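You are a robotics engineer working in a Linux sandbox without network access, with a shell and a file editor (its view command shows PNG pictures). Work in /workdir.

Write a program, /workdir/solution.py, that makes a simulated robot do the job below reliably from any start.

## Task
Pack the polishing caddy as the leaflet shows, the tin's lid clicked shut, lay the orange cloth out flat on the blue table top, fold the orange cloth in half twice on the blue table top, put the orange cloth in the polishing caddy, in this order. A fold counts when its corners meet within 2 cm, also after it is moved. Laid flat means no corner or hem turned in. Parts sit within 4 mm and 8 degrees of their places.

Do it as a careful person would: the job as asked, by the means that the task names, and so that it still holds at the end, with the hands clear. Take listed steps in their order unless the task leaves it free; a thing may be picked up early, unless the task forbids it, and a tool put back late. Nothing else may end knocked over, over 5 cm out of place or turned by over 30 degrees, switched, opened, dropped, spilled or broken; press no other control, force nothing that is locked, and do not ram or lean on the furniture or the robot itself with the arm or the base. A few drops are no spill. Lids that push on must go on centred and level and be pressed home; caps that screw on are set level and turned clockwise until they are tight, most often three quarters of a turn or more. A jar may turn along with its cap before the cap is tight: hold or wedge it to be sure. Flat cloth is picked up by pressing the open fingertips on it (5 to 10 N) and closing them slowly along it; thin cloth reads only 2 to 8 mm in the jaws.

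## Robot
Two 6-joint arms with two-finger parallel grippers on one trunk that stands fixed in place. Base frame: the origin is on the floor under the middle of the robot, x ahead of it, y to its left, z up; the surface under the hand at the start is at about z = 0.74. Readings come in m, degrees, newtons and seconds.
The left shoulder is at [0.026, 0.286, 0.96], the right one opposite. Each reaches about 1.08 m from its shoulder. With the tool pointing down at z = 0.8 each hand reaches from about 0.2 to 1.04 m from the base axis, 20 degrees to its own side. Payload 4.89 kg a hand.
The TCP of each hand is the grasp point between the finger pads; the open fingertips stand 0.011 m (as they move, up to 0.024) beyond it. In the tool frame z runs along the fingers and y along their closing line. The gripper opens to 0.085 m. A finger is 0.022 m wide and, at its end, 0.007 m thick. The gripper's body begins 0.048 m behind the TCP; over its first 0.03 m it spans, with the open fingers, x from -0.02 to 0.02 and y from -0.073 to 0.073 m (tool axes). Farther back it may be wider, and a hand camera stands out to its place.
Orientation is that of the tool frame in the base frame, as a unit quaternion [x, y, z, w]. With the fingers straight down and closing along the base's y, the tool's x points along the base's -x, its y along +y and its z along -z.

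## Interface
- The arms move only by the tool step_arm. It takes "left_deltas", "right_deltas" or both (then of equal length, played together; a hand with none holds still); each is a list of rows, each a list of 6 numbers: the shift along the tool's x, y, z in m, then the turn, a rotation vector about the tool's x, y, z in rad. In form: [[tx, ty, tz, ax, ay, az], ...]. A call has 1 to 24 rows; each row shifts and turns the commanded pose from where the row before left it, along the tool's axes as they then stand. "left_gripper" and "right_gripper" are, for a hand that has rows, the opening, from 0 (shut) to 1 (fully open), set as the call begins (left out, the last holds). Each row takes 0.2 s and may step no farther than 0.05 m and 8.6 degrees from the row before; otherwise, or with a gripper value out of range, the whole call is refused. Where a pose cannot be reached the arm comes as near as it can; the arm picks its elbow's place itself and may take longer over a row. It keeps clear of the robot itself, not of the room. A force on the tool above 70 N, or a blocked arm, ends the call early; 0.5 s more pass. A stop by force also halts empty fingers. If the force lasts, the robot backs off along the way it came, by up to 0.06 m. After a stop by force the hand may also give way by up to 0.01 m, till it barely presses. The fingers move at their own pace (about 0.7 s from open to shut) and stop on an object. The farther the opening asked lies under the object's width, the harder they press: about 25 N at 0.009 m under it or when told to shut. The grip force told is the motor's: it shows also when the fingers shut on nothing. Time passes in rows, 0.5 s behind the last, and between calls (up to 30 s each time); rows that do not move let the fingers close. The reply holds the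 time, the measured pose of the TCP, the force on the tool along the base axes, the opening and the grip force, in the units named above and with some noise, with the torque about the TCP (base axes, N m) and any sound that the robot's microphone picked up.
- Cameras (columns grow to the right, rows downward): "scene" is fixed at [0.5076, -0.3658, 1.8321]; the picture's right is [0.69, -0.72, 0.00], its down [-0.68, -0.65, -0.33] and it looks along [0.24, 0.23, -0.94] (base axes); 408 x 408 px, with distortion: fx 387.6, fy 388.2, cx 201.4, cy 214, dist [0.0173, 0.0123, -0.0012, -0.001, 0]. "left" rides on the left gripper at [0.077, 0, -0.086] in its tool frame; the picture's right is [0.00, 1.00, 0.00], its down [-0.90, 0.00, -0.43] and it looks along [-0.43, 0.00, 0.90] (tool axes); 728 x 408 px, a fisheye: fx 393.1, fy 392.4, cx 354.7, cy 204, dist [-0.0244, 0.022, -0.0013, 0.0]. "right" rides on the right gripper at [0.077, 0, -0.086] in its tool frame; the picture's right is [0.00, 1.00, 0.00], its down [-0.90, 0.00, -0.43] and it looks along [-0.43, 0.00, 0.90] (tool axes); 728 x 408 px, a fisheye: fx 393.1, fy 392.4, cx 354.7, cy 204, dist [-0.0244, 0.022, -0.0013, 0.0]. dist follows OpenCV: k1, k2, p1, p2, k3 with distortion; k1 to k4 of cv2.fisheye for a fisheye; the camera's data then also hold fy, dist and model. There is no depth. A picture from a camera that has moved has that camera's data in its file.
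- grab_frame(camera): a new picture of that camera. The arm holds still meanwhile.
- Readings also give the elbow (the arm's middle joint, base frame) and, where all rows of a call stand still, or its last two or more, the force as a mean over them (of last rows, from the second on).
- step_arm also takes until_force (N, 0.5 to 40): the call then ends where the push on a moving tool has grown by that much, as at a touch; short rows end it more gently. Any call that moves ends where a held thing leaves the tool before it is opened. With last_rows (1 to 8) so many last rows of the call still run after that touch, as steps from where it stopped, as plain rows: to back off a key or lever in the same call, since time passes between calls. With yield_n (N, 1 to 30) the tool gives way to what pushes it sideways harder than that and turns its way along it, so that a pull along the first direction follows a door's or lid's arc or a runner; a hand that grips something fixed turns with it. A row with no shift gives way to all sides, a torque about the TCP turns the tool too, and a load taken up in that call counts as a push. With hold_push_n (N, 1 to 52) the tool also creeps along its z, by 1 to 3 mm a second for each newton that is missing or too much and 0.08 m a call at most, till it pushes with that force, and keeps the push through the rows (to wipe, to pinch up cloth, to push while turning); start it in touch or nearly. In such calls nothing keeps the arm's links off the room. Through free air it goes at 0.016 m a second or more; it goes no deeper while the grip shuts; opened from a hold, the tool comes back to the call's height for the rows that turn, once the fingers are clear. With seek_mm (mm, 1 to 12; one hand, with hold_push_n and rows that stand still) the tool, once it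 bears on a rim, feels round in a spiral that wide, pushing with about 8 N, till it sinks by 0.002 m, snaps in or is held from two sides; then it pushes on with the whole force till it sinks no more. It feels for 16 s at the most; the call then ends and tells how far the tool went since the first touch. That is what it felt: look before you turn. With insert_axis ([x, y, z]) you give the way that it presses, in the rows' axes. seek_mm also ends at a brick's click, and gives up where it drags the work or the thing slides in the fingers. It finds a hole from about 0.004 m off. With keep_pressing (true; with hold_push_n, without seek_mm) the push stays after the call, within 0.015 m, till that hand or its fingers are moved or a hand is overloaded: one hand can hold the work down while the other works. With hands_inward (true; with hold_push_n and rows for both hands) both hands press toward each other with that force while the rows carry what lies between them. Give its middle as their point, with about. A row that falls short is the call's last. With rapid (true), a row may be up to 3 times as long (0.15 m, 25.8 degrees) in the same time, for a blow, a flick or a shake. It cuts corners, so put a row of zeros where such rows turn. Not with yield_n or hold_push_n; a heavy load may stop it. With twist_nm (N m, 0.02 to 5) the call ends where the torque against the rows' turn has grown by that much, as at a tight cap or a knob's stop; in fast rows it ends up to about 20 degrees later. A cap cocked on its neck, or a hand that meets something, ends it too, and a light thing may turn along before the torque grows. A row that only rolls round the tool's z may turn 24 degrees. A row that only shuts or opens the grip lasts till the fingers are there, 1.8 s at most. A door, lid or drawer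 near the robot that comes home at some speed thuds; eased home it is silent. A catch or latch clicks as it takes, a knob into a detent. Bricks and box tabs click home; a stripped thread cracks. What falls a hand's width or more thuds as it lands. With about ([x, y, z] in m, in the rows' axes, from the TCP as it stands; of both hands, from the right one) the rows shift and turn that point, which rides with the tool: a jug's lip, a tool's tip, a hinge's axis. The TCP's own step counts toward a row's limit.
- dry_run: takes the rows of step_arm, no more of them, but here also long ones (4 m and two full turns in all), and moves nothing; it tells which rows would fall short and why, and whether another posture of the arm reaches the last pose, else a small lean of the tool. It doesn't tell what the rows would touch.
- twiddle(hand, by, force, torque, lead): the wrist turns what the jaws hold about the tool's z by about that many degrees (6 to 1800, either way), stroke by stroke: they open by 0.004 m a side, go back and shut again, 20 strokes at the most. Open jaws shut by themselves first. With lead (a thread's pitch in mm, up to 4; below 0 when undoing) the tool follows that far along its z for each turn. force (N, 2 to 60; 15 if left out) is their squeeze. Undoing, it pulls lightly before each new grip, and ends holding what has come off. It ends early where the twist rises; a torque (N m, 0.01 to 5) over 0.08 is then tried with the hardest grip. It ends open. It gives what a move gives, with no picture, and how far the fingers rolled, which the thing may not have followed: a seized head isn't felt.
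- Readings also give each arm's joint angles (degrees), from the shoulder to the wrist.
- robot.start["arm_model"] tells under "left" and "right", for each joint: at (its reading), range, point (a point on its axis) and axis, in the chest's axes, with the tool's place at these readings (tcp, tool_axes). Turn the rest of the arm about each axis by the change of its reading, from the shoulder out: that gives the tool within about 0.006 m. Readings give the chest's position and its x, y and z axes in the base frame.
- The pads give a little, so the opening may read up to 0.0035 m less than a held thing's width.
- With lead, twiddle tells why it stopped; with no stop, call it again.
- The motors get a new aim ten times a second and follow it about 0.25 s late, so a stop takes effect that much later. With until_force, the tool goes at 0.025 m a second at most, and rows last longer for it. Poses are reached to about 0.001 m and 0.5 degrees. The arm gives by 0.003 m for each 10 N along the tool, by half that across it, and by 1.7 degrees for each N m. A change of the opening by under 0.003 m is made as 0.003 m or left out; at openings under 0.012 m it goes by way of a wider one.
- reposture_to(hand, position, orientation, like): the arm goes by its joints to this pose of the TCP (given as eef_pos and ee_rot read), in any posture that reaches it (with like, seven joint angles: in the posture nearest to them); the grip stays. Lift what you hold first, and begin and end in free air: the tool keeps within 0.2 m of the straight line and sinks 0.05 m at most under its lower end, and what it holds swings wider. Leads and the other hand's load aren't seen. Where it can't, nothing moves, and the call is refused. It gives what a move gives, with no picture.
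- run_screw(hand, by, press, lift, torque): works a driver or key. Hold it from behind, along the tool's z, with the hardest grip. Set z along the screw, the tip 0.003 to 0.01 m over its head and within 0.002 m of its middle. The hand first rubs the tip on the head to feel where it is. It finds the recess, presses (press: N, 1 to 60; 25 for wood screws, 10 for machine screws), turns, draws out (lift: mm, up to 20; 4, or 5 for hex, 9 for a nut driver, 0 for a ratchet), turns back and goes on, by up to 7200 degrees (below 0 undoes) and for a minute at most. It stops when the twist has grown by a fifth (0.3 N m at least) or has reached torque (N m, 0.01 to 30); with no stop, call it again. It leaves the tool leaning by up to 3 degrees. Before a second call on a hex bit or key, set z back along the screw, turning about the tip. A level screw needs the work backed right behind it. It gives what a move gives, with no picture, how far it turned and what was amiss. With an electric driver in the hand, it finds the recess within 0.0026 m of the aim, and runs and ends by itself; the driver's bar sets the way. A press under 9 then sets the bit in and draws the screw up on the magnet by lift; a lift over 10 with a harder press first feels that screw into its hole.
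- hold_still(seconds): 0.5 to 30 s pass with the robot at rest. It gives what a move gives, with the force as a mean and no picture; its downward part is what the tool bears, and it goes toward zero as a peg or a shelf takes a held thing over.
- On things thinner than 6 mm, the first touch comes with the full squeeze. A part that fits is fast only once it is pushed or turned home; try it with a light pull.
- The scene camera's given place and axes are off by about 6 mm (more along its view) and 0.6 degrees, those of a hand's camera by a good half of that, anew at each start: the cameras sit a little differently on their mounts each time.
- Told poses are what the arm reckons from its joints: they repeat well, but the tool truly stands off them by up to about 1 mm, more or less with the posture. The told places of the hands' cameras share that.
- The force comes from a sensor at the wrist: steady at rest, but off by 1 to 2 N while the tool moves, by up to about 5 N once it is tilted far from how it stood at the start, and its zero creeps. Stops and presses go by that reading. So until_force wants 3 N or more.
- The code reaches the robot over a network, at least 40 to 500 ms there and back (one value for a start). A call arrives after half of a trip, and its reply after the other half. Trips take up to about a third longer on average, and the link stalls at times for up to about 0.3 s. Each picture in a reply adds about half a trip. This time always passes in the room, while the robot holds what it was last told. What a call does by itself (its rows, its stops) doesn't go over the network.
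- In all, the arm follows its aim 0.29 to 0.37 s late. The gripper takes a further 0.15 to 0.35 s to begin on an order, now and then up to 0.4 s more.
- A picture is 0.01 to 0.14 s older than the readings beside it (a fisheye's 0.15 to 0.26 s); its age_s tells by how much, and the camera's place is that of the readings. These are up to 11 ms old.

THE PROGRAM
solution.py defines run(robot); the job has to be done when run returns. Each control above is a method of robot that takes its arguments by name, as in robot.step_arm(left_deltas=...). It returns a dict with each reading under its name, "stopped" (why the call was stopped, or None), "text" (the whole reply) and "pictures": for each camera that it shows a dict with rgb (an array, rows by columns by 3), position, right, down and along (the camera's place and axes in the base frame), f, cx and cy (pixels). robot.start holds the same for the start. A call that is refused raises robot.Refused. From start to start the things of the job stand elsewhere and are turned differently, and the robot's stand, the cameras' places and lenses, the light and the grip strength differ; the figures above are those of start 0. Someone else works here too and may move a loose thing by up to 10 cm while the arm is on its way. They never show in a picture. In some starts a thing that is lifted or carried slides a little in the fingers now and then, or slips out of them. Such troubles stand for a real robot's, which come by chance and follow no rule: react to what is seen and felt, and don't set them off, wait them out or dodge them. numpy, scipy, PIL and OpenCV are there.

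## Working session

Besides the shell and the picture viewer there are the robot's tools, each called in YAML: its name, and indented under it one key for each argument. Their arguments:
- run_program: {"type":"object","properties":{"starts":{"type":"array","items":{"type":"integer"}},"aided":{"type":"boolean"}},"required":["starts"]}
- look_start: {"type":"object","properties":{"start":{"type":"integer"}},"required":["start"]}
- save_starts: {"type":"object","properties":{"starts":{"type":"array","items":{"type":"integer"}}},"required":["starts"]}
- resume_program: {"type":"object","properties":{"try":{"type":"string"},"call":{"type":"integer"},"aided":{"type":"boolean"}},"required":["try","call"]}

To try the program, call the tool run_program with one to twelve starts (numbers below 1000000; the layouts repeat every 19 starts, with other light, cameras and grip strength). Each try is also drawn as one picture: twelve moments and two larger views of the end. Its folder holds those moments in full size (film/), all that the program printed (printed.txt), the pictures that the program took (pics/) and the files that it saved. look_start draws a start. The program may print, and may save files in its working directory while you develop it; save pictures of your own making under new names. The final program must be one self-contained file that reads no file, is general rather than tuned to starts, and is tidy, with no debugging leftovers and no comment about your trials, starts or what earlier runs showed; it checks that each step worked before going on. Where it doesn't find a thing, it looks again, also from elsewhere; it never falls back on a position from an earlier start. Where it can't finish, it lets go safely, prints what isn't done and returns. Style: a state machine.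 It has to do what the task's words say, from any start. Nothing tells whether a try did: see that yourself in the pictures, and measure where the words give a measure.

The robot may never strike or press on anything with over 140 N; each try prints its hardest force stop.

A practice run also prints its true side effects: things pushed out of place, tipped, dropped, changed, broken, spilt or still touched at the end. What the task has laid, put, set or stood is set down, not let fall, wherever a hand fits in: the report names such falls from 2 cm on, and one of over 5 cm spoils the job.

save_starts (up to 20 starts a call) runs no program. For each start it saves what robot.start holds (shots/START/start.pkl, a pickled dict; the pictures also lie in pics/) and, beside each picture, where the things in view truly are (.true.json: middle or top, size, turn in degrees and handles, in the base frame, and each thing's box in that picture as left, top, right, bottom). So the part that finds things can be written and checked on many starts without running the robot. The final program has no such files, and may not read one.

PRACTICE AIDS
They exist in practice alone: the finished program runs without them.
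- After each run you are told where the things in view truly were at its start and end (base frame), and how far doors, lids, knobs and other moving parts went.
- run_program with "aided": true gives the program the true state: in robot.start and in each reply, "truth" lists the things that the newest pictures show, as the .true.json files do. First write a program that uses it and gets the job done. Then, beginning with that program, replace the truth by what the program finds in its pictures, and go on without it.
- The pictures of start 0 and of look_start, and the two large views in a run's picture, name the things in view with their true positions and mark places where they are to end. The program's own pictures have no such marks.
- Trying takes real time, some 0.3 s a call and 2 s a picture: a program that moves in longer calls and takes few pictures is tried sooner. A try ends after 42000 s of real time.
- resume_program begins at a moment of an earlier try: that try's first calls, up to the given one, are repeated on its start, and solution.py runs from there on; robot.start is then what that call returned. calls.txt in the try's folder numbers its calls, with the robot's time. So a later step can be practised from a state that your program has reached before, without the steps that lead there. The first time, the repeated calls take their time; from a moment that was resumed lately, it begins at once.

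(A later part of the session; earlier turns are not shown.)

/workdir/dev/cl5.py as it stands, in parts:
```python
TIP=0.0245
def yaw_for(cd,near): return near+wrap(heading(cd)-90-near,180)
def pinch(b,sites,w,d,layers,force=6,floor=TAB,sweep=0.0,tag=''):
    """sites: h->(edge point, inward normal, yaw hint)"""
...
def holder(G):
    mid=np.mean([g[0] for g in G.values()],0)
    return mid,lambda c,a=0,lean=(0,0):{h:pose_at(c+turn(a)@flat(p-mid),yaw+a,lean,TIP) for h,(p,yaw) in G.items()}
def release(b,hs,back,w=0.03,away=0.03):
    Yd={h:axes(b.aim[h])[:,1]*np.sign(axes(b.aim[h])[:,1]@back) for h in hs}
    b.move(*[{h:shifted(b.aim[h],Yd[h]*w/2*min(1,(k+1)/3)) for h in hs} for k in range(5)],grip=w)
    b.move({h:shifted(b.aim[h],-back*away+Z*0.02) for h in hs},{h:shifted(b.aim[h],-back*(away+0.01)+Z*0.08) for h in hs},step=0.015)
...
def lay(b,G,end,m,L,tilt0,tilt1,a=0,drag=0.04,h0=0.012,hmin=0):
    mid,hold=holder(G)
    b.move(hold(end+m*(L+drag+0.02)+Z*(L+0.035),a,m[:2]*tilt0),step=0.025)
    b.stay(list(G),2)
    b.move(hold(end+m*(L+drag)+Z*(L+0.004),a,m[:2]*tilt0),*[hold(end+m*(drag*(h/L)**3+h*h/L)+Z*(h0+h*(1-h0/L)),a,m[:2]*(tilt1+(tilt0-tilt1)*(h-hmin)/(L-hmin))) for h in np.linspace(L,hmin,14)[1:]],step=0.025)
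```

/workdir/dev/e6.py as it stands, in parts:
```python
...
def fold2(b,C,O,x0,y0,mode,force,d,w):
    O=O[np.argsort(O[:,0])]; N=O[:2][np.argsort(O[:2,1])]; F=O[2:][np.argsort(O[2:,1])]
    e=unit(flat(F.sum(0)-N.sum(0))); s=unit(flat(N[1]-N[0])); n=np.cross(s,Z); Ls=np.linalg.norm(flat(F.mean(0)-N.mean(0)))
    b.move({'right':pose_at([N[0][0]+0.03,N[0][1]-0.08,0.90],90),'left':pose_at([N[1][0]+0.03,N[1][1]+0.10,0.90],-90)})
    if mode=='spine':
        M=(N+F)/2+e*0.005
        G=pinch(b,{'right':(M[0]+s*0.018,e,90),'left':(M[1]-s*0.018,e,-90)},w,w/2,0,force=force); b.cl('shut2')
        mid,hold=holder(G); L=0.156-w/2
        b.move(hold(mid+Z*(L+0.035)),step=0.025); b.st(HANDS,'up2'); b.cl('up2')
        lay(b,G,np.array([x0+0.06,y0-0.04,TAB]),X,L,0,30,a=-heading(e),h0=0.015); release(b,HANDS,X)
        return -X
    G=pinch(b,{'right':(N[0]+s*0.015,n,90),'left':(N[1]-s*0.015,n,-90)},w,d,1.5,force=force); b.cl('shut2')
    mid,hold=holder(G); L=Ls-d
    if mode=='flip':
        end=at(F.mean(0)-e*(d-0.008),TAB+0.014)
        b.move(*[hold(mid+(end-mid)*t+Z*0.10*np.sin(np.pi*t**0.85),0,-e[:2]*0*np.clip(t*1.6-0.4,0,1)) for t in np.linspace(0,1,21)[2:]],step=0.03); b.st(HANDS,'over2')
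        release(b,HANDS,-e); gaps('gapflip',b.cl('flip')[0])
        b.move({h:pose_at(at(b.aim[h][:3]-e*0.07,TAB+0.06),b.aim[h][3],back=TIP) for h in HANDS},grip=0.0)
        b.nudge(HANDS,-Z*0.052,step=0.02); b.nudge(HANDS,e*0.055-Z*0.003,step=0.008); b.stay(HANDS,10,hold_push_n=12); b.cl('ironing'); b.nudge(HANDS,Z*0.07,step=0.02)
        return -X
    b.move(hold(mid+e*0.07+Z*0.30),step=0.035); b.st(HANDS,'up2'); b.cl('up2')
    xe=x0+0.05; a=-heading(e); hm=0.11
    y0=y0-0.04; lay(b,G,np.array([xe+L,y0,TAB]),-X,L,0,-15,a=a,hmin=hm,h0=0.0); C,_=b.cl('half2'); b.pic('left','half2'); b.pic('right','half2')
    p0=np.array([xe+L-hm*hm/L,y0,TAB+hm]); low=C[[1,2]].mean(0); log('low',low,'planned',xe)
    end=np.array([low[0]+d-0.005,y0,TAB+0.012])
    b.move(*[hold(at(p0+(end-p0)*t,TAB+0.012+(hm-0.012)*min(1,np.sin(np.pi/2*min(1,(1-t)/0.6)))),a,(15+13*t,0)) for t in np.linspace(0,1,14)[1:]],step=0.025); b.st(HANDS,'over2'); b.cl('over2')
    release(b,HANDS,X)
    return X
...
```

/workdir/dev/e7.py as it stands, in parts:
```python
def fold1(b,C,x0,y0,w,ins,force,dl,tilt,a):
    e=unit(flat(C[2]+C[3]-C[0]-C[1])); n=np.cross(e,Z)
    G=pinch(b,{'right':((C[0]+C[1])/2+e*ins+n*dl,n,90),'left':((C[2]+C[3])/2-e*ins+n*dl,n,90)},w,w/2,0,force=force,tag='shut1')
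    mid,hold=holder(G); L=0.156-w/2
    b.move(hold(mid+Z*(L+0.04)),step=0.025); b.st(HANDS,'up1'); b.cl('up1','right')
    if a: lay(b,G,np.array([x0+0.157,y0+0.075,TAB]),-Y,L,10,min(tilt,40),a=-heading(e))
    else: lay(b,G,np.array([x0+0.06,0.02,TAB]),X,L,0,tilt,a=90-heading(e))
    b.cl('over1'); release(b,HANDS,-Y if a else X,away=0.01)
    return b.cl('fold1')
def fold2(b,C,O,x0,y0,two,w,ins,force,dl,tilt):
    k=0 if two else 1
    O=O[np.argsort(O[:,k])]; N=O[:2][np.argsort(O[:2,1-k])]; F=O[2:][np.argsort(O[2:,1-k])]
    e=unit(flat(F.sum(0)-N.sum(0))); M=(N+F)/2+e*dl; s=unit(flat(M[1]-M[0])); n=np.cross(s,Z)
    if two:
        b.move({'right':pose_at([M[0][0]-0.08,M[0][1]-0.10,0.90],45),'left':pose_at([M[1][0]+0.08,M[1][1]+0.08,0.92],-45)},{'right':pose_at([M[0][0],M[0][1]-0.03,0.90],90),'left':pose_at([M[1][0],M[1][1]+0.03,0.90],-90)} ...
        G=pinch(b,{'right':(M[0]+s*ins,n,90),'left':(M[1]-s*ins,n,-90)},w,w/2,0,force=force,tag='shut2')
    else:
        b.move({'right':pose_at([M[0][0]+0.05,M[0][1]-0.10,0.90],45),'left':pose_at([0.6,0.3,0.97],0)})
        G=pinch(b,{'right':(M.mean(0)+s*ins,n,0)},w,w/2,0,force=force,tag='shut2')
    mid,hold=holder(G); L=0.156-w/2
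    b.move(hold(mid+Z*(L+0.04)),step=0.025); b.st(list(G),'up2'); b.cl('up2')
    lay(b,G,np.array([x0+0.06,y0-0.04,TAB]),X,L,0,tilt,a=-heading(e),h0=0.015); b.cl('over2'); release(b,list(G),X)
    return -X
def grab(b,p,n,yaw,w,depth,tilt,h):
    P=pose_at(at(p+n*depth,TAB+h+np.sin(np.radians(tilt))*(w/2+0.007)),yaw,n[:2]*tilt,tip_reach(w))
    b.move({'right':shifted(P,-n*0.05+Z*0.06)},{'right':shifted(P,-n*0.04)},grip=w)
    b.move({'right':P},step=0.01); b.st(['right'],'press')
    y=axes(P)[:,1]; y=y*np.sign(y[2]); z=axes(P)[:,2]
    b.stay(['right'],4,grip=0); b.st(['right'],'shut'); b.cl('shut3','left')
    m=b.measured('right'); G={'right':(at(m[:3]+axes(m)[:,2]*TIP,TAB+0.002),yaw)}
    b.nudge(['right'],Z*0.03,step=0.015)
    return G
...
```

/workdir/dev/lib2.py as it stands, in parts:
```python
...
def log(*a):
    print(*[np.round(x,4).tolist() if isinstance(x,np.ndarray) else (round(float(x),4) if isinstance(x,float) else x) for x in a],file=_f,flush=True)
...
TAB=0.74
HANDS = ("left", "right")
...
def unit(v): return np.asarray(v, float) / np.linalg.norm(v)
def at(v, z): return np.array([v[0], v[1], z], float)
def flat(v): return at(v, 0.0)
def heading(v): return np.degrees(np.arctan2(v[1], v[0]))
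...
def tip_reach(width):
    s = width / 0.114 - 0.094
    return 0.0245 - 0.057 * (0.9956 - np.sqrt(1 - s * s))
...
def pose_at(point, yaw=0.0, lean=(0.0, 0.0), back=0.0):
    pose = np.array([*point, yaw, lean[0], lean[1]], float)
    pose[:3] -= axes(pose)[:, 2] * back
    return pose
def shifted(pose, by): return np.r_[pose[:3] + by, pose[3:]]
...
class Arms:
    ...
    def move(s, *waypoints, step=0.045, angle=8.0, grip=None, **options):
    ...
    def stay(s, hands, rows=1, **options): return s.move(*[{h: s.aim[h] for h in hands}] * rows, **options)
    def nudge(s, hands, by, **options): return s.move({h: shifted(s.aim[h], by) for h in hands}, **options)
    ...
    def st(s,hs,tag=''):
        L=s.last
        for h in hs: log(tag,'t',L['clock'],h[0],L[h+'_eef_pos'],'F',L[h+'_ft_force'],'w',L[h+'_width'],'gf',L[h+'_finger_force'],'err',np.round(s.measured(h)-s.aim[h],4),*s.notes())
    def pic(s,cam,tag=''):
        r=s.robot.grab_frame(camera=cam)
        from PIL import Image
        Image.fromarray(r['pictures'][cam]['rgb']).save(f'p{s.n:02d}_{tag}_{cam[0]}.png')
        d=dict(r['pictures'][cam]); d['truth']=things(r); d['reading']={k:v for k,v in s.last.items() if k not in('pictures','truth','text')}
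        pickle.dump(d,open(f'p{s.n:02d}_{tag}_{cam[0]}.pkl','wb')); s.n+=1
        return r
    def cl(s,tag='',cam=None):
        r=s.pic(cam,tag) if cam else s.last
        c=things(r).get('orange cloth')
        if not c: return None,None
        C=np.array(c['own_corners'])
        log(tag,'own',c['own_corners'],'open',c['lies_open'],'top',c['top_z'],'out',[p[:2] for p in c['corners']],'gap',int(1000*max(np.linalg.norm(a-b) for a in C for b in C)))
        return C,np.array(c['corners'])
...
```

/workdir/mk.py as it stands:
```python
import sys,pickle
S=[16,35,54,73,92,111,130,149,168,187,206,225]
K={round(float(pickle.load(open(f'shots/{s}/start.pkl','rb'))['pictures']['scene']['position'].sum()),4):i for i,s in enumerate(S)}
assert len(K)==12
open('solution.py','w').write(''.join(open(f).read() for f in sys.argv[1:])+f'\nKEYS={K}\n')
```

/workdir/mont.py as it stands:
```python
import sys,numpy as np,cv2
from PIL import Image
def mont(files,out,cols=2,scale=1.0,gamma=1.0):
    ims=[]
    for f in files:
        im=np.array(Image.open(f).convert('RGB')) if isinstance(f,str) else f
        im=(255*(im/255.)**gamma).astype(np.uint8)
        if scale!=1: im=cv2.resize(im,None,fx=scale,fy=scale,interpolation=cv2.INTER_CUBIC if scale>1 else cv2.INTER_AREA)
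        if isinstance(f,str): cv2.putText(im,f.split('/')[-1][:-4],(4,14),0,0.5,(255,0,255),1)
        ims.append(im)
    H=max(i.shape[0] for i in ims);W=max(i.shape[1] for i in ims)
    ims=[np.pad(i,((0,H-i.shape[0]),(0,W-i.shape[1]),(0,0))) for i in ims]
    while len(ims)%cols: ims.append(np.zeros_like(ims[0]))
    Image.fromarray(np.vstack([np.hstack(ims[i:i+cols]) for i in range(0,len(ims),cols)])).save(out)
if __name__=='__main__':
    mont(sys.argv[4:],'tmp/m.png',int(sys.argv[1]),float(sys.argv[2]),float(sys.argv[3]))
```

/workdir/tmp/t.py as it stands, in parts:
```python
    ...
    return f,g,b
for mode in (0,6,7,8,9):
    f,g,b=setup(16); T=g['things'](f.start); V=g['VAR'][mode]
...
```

```bash
cd /workdir; python3 an.py 011 up2; python3 - <<'E'
from mont import mont
import glob
fs=[]
for s in (16,111,54):
    for t in ('shut1_r','up1_r','shut2_r','shut2_l'): fs+=glob.glob(f'runs/011_start{s}/p*_{t}.png')
mont(fs,'tmp/m.png',4,0.5)
E
```

```text
# 16 0((0.05,0.015,8,0,30,1),(1,0.05,0.018,8,0,30),('P',0.04,0.025,1,0))
   up1 0,8,1 3,11,5 | fold1 9,-3,6 12,6,-1 | up2[110 h190] -38,47,-18 -23,-13,14 23,-40,12 39,5,-9 | fold2[92 h35] 0,51 -26,-6 0,-41 24,-4  w l2.4 r2.4 r2.8 l4.1
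# 35 1((0.05,0.015,8,0.005,30,1),(1,0.05,0.018,8,0.005,30),('P',0.04,0.025,0,0))
   up1 1,-11,38 9,-10,-8 | fold1 -13,33,-8 -12,-9,2 | up2[102 h189] -16,10,-12 -35,-10,-2 12,-43,30 38,44,-16 | fold2[117 h38] -11,34 0,-24 -22,-56 32,46  w l2.9 r2.3 r2.3 l2.3
# 54 2((0.05,0.015,8,-0.005,30,1),(1,0.05,0.018,8,-0.005,30),('T',0.04,0.015,45,30))
   up1 1,4,3 11,2,-4 | fold1 0,0,2 2,-8,1 | up2[30 h195] -8,-8,-1 -15,1,0 15,-1,2 8,9,-2 | fold2[17 h40] -1,-7 -10,3 6,-4 5,9 | end[13 h44] 4,0 -10,-1 3,-4 3,5  w l2.4 r2.4 r4.0 l2.8 r3.2
# 73 3((0.05,0.03,8,0,30,1),(1,0.05,0.03,8,0,30),('T',0.04,0.025,45,30))
   up1 2,9,0 44,6,14 | fold1 7,-2,4 10,8,-2 | up2[73 h190] -24,21,-16 -4,-30,13 22,-24,18 6,34,-16 | fold2[93 h28] 0,53 -18,-39 -6,-37 22,22  w l2.4 r2.7 r2.4 l3.7
# 92 4((0.04,0.015,8,0,30,1),(1,0.04,0.018,8,0,30),('P',0.05,0.03,1,0))
   up1 1,18,-2 -2,26,16 | fold1 20,-10,5 23,12,-10 | STOP stopped in row 2 (left hand): the held thing left the tool; the commanded pose is now the measured one | up2[310 h189] -164,26,-21 49,37,15 -29,-53,22 144,-11,-17 | fold2[297 h47] -167,34 25,16 11,-84 130,34  w l2.0 r2.4 r2.0 l0.0
# 111 5((0.04,0.03,10,0,45,1),(1,0.04,0.03,10,0,45),('T',0.05,0.02,30,20))
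   up1 3,8,2 38,5,-9 | fold1 3,-3,5 5,-6,2 | up2[151 h192] -48,54,-14 -12,-64,15 13,-61,16 48,71,-17 | fold2[194 h46] -29,101 -14,-93 -3,-91 46,82  w l2.9 r2.3 r2.0 l2.9
# 130 6((0.05,0.015,11,0,45,1),(1,0.05,0.018,11,0,45),('T',0.04,0.02,60,35))
   up1 10,10,2 12,10,10 | fold1 9,-9,6 13,7,0 | up2[83 h193] -22,31,-19 -18,-18,13 24,-31,14 16,18,-9 | fold2[65 h39] -10,29 -17,-15 7,-34 20,19 | end[201 h50] 26,102 -46,-86 -40,-72 61,55  w l11.6 r2.4 r2.8 l2.8 r2.0
# 149 7((0.05,0.05,10,0,45,1),(1,0.06,0.03,11,0,45),('P',0.04,0.02,0.5,0))
   up1 2,12,-1 4,9,7 | fold1 11,-6,3 11,8,0 | up2[39 h193] -4,2,-10 -21,-6,7 18,-6,6 6,10,-4 | fold2[25 h33] 8,3 -16,-4 1,-5 7,6 | end[24 h28] 7,-4 -15,-6 5,1 4,9  w l2.0 r2.0 r3.9 l3.5 r2.7
# 168 8((0.05,0.015,8,0,30,0),(0,0.05,0,8,0,30),('P',0.04,0.025,1,0))
   up1 0,8,1 2,9,8 | fold1 3,8,1 -8,10,-2 | up2[211 h190] -33,-104,-12 35,-21,11 29,17,8 -32,107,-8 | fold2[210 h55] -57,20 23,-77 30,-75 4,133  w l12.0 r2.9 r2.5
# 187 9((0.05,0.015,10,0.003,45,0),(0,0.04,0,10,0,45),('T',0.04,0.02,45,30))
   up1 16,-7,28 14,0,6 | fold1 -18,-6,-7 -1,0,1 | up2[242 h192] -39,-127,-9 45,1,10 32,12,5 -39,115,-7 | fold2[210 h45] -61,-54 32,-50 38,-47 -10,150  w l10.9 r1.9 r1.9
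# 206 10((0.045,0.02,10,-0.003,45,0),(0,0.05,0.03,10,0,45),('P',0.05,0.03,0,0))
   up1 3,4,3 15,2,-7 | fold1 0,2,5 9,4,1 | up2[52 h193] 26,-11,8 -22,-7,-12 0,12,2 -3,7,2 | fold2[59 h33] -9,-30 -5,29 6,-5 7,7 | end[82 h46] 8,-20 -55,7 19,3 27,10  w l2.8 r2.8 r2.8 r3.2
# 225 11((0.06,0.02,10,0,45,0),(0,0.06,0,11,0,45),('T',0.05,0.02,30,20))
   up1 10,10,5 5,13,8 | fold1 1,11,5 -7,15,-1 | up2[37 h185] 7,-10,-14 12,-6,12 -9,18,6 -10,-2,-4 | fold2[49 h52] 14,-2 -28,-9 -2,-5 15,15 | end[166 h65] -40,61 -22,-50 -21,-70 83,58  w l10.4 r2.8 r6.4 r2.0
```

View /workdir/tmp/m.png

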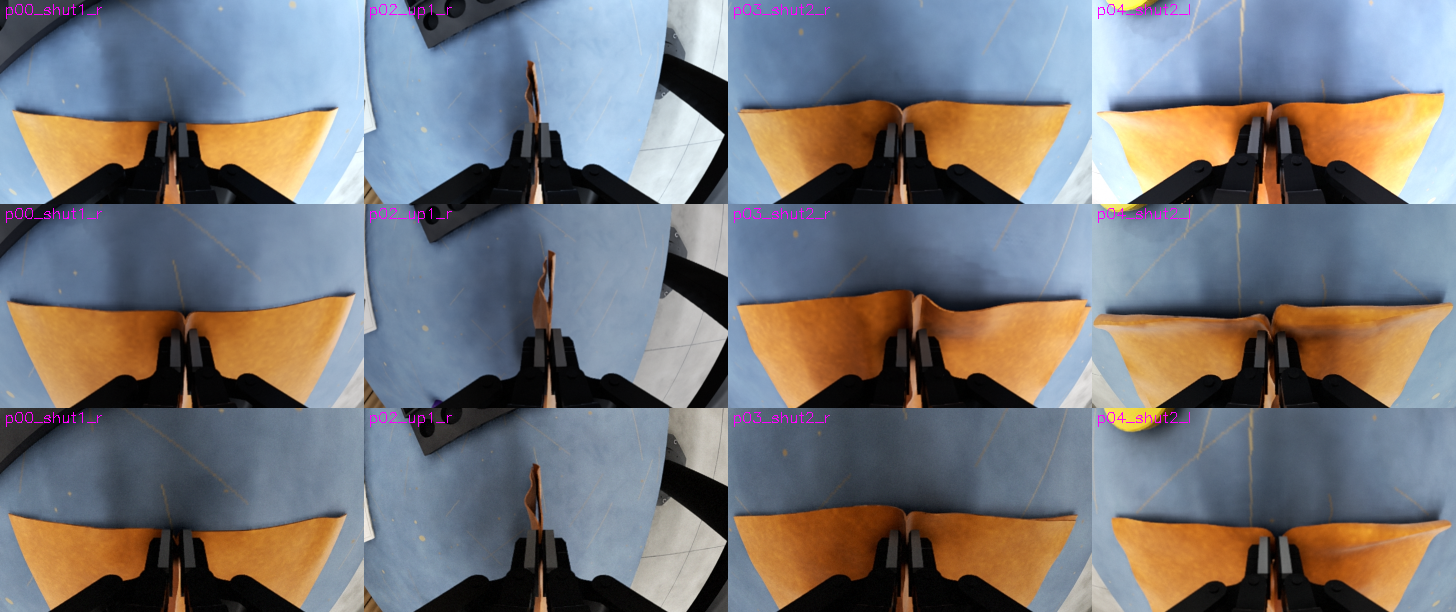

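```bash
cd /workdir; cat > an2.py <<'E'
import sys,glob,re,ast,numpy as np
for f in sorted(glob.glob(f'runs/{sys.argv[1]}_start*/log.txt'),key=lambda f:int(re.search(r'start(\d+)',f)[1])):
    L=open(f).read().split('\n'); D={}; P=[]
    for l in L:
        m=re.match(r'(\w+) own (\[\[.*?\]\]) open (\S+) top (\S+)',l)
        if m: D[m[1]]=np.array(ast.literal_eval(m[2]))*1000; D[m[1]+'t']=float(m[4])*1000-740
        m=re.match(r'(press|shut) t (\S+) (.) \[.*?, .*?, (.*?)\] F \[.*?, .*?, (.*?)\] w (\S+) gf (\S+)',l)
        if m and 'fold1' in D and 'fold2' not in D: P.append(f'{m[1][0]}{m[3]} z{float(m[4])*1000-740:.1f} F{m[5]}'+(f' w{float(m[6])*1000:.1f}' if m[1]=='shut' else ''))
    if 'shut2' in D: print(re.search(r'start(\d+)',f)[1],L[0].split('), (')[1],'|',*[','.join('%d'%x for x in v) for v in (D['shut2']-D['fold1'])[:,:2].round()],'top',round(D['shut2t']),'|',*P)
E
python3 an2.py 011; python3 an2.py 010 | tail -2
```

```text
16 1, 0.05, 0.018, 8, 0, 30 | 18,2 19,4 -20,-3 -13,0 top 23 | pr z23.6 F9.0 pl z23.0 F2.3 sr z27.0 F12.2 w3.2 sl z27.3 F8.9 w7.6
35 1, 0.05, 0.018, 8, 0.005, 30 | 10,11 18,4 -18,-1 -8,3 top 20 | pr z23.7 F8.4 pl z22.4 F8.6 sr z27.0 F9.7 w2.3 sl z25.8 F12.6 w2.3
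54 1, 0.05, 0.018, 8, -0.005, 30 | 16,2 17,7 -19,-1 -17,1 top 25 | pr z22.1 F10.3 pl z22.9 F6.7 sr z25.6 F11.7 w4.0 sl z26.4 F10.2 w4.0
73 1, 0.05, 0.03, 8, 0, 30 | 14,4 24,-2 -30,-11 -11,2 top 22 | pr z23.2 F6.5 pl z23.2 F7.6 sr z26.5 F10.4 w3.1 sl z26.5 F11.0 w3.7
92 1, 0.04, 0.018, 8, 0, 30 | 5,14 7,13 -28,-21 -4,-5 top 22 | pr z25.5 F8.5 pl z24.4 F8.3 sr z28.1 F9.6 w6.4 sl z26.2 F11.0 w2.8
111 1, 0.04, 0.03, 10, 0, 45 | 7,6 21,0 -19,-1 -11,5 top 18 | pr z24.4 F10.4 pl z25.3 F10.3 sr z26.3 F11.3 w4.0 sl z26.9 F11.0 w4.0
130 1, 0.05, 0.018, 11, 0, 45 | 21,0 25,7 -21,5 -12,12 top 21 | pr z23.2 F11.4 pl z22.9 F10.2 sr z26.7 F13.5 w3.2 sl z26.1 F14.8 w6.4
149 1, 0.06, 0.03, 11, 0, 45 | 24,0 27,1 -27,-2 -20,1 top 28 | pr z20.8 F11.2 pl z21.1 F9.6 sr z27.0 F16.9 w8.6 sl z26.1 F15.5 w6.2
168 0, 0.05, 0, 8, 0, 30 | -10,11 -10,12 -3,-16 -4,-13 top 40 | pr z22.2 F9.6 sr z25.5 F11.8 w2.5
187 0, 0.04, 0, 10, 0, 45 | 0,5 6,19 9,-25 0,-4 top 27 | pr z24.1 F11.4 sr z25.9 F12.2 w4.8
206 0, 0.05, 0.03, 10, 0, 45 | 16,22 16,23 17,-25 17,-24 top 25 | pr z22.8 F10.8 sr z26.2 F13.4 w3.2
225 0, 0.06, 0, 11, 0, 45 | 0,21 1,24 6,-26 3,-19 top 41 | pr z20.6 F11.6 sr z25.9 F16.7 w8.0
206 0.06, 0.04, 1, 15)) | 25,1 -31,-4 -30,-5 24,0 top 42 | pr z23.5 F8.9 pl z22.9 F8.2 sr z27.6 F13.0 w9.1 sl z26.1 F12.0 w11.9
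225 0.06, 0.04, 0, 15)) | 35,-7 -21,2 -19,4 25,0 top 49 | pr z21.1 F8.6 pl z20.1 F8.7 sr z26.7 F10.9 w10.0 sl z26.2 F15.3 w9.2
```

```bash
cd /workdir; python3 - <<'E'
from mont import mont
import glob,numpy as np
from PIL import Image
import cv2
def crop(f,b): 
    im=np.array(Image.open(glob.glob(f)[0]).convert('RGB'))[b[1]:b[3],b[0]:b[2]]
    return cv2.resize(im,(600,450),interpolation=cv2.INTER_CUBIC)
fs=[crop('runs/011_start54/p*_up1_r.png',(250,100,470,265)),crop('runs/011_start54/p*_fold2_r.png',(240,90,500,285)),crop('runs/011_start54/p*_fold2_l.png',(180,0,500,260)),crop('runs/011_start149/p*_fold2_r.png',(240,90,500,285)),crop('runs/011_start54/p*_up3_l.png',(200,60,520,300)),crop('runs/010_start16/p*_half2_l.png',(0,0,400,300))]
mont(fs,'tmp/m.png',3,0.85)
E
```

```text
(no output)
```

View /workdir/tmp/m.png

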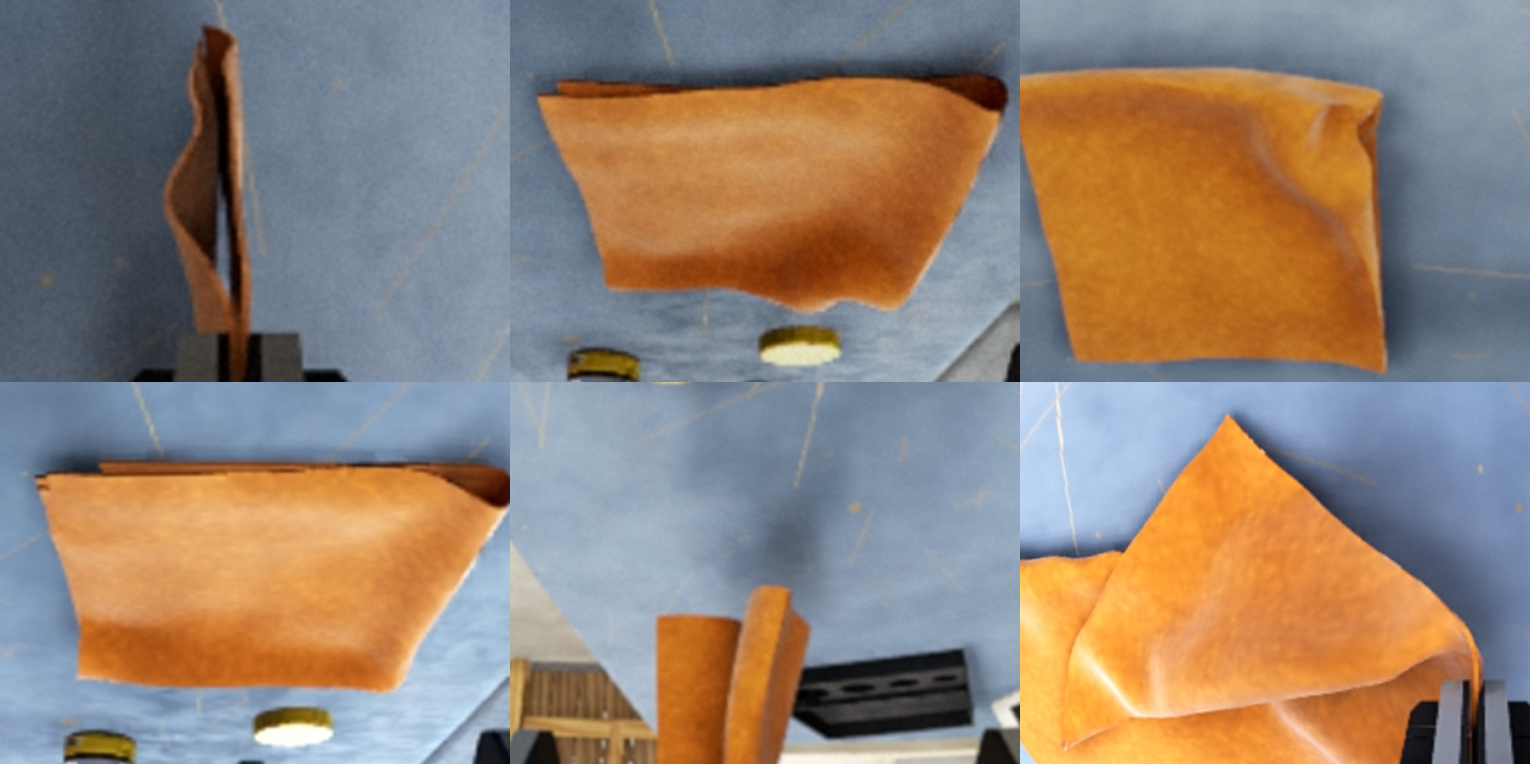

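```bash
cd /workdir
python3 - <<'E'
s=open('dev/lib2.py').read()
s=s.replace("'gf',L[h+'_finger_force'],","'gf',L[h+'_finger_force'],'tq',L[h+'_ft_torque'],")
open('dev/lib2.py','w').write(s)
s=open('dev/e7.py').read()
a=s.index('def fold2'); c=s.index('def grab'); v=s.index('VAR=[')
new='''def ruck(b,sites,w,steps,lift,force,tag):
    hs=list(sites); P={h:pose_at(at(p,TAB+0.002),yaw_for(n,near),back=tip_reach(w)) for h,(p,n,near) in sites.items()}
    b.move({h:shifted(p,Z*0.07) for h,p in P.items()},{h:shifted(p,Z*0.02) for h,p in P.items()},{h:shifted(p,Z*0.004) for h,p in P.items()},grip=w)
    b.stay(hs,4,hold_push_n=force); b.st(hs,'press')
    for g in steps:
        b.stay(hs,5,hold_push_n=force,grip=g); b.st(hs,'step')
    b.cl('ruck'+tag)
    if lift:
        b.move({h:np.r_[P[h][:2],TAB+0.002+TIP+lift,P[h][3:]] for h in hs}); b.cl('lifted'+tag)
        b.stay(hs,4,grip=0)
    else: b.stay(hs,5,hold_push_n=force,grip=0)
    b.st(hs,'shut'); b.cl('shut'+tag); [b.pic(h,'shut'+tag) for h in hs]
    b.nudge(hs,Z*0.03,step=0.015)
    return {h:(at(p,TAB+0.002),P[h][3]) for h,(p,n,near) in sites.items()}
def fold2(b,C,O,x0,y0,mode,w,ins,force,dl,steps,lift):
    O=O[np.argsort(O[:,0])]; N=O[:2][np.argsort(O[:2,1])]; F=O[2:][np.argsort(O[2:,1])]
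    e=unit(flat(F.sum(0)-N.sum(0))); M=(N+F)/2+e*dl if mode=='R' else N; s=unit(flat(M[1]-M[0])); n=np.cross(s,Z)
    b.move({'right':pose_at([x0+0.07,M[0][1]-0.10,0.90],45),'left':pose_at([x0+0.22,M[1][1]+0.08,0.92],-45)},{'right':pose_at([M[0][0],M[0][1]-0.03,0.90],90),'left':pose_at([M[1][0],M[1][1]+0.03,0.90],-90)})
    if mode=='R':
        G=ruck(b,{'right':(M[0]+s*ins,n,90),'left':(M[1]-s*ins,n,-90)},w,steps,lift,force,'2')
        mid,hold=holder(G); L=0.156-w/2+lift
        b.move(hold(mid+Z*(L+0.04)),step=0.025); b.st(list(G),'up2'); b.cl('up2')
        lay(b,G,np.array([x0+0.07,y0-0.04,TAB]),X,L,0,35,a=-heading(e),h0=0.015); b.cl('over2'); release(b,list(G),X)
        return -X
    d=dl
    G=pinch(b,{'right':(N[0]+s*ins,n,90),'left':(N[1]-s*0.018,n,-90)},w,d,lift,force=force,sweep=steps,tag='shut2')
    mid,hold=holder(G); L=np.linalg.norm(flat(F.mean(0)-N.mean(0)))-d
    if mode=='F':
        end=at(F.mean(0)-e*(d+0.005)+s*((mid-N.mean(0))@s),TAB+0.014)
        b.move(*[hold(mid+(end-mid)*t+Z*0.10*np.sin(np.pi*t**0.85),0,-e[:2]*15*np.clip(t*1.6-0.4,0,1)) for t in np.linspace(0,1,21)[2:]],step=0.03); b.st(HANDS,'up2'); b.cl('up2')
        release(b,HANDS,-e,away=0.0); b.cl('uflip')
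        b.move({h:pose_at(at(b.aim[h][:3]-e*0.02,TAB+0.08),b.aim[h][3],back=TIP) for h in HANDS},grip=0.0)
        b.nudge(HANDS,-Z*0.072,step=0.02); b.nudge(HANDS,e*0.055-Z*0.003,step=0.008); b.stay(HANDS,10,hold_push_n=12); b.cl('uiron'); b.nudge(HANDS,Z*0.07,step=0.02); b.cl('uironed')
        return -X
    b.move(hold(mid+e*0.07+Z*0.30),step=0.035); b.st(HANDS,'up2'); b.cl('up2')
    xe=x0+0.05; a=-heading(e); hm=0.11; y0=y0-0.04
    lay(b,G,np.array([xe+L,y0,TAB]),-X,L,0,-15,a=a,hmin=hm,h0=0.0); C,_=b.cl('half2')
    p0=np.array([xe+L-hm*hm/L,y0,TAB+hm]); low=C[np.argsort(C[:,2])[:2]].mean(0); log('low',low,'planned',xe)
    end=np.array([low[0]+d-0.005,y0,TAB+0.012])
    b.move(*[hold(at(p0+(end-p0)*t,TAB+0.012+(hm-0.012)*min(1,np.sin(np.pi/2*min(1,(1-t)/0.6)))),a,(15+13*t,0)) for t in np.linspace(0,1,14)[1:]],step=0.025); b.cl('over2')
    release(b,HANDS,X)
    return X
'''
var='''F1=lambda dr,dl:(.05,.015,8,(dr,dl),30,1)
T1=('T',.045,.02,45,30); P1=('P',.045,.025,0.5,0)
VAR=[(F1(-.005,-.005),('R',.07,.025,8,-.005,(.055,.04,.026),.006),T1),
(F1(-.005,-.005),('R',.07,.025,8,-.005,(.026,),.006),P1),
(F1(-.003,-.005),('R',.085,.025,8,-.005,(.07,.055,.04,.026),.008),T1),
(F1(-.003,-.005),('R',.085,.025,8,-.005,(.06,.035),.012),P1),
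(F1(0,-.005),('R',.06,.025,8,-.005,(.04,.02),.004),T1),
(F1(0,-.005),('R',.07,.025,14,-.005,(.05,.026),.006),T1),
(F1(-.007,-.007),('R',.07,.025,4.5,-.005,(.05,.026),.006),P1),
(F1(-.007,-.007),('R',.07,.025,8,-.005,(.05,.03,.015),0),T1),
(F1(-.005,-.005),('N',.05,.028,9,.04,0,3),T1),
(F1(-.003,-.003),('N',.045,.028,9,.037,1,3),T1),
(F1(-.005,-.008),('F',.06,.028,9,.045,0,2.5),T1),
(F1(-.003,-.003),('F',.05,.028,9,.04,1,3.5),T1)]
'''
s=s[:a]+new+s[c:v]+var+s[s.index('def run'):]
s=s.replace("+e*ins+n*dl,n,90)","+e*ins+n*dl[0],n,90)").replace("-e*ins+n*dl,n,90)","-e*ins+n*dl[1],n,90)").replace("force=force,tag='shut1')","force=force)").replace("b.cl('up1','right')","b.cl('up1')")
open('dev/e8.py','w').write(s)
s=open('tmp/t.py').read().replace("(0,6,7,8,9)","(0,7,8,9,10)")
open('tmp/t.py','w').write(s)
E
python3 mk.py dev/lib2.py dev/cl5.py dev/e8.py; python3 tmp/t.py
```

```text
108.20000000000005
107.40000000000003
  tight right grab [  0.75   0.02   0.84  90.   -45.     0.  ] -0.07 76.0
  tight right grab [  0.73   0.02   0.78  90.   -45.     0.  ] -0.046 76.0
  tight right stay [  0.7    0.02   0.78  90.   -45.     0.  ] -0.019 76.0
  tight right nudge [  0.7    0.02   0.81  90.   -45.     0.  ] -0.021 76.0
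107.80000000000004
  tight right grab [  0.75   0.02   0.84  90.   -45.     0.  ] -0.07 76.0
  tight right grab [  0.73   0.02   0.78  90.   -45.     0.  ] -0.046 76.0
  tight right stay [  0.7    0.02   0.78  90.   -45.     0.  ] -0.019 76.0
  tight right nudge [  0.7    0.02   0.81  90.   -45.     0.  ] -0.021 76.0
112.00000000000004
106.80000000000004
```

```bash
cd /workdir; ls; wc -l dev/*.py
```

```text
an.py
an2.py
dev
mk.py
mont.py
pics
runs
shots
show.sh
solution.py
start0
sum.sh
tmp
tools_sheet.py
tools_tab.py
   35 dev/cl4.py
   47 dev/cl5.py
   21 dev/e1.py
   34 dev/e2.py
   74 dev/e3.py
   82 dev/e4.py
   61 dev/e5.py
   63 dev/e6.py
   74 dev/e7.py
  104 dev/e8.py
   23 dev/fake.py
   69 dev/lib0.py
   91 dev/lib1.py
  126 dev/lib2.py
  904 total
```

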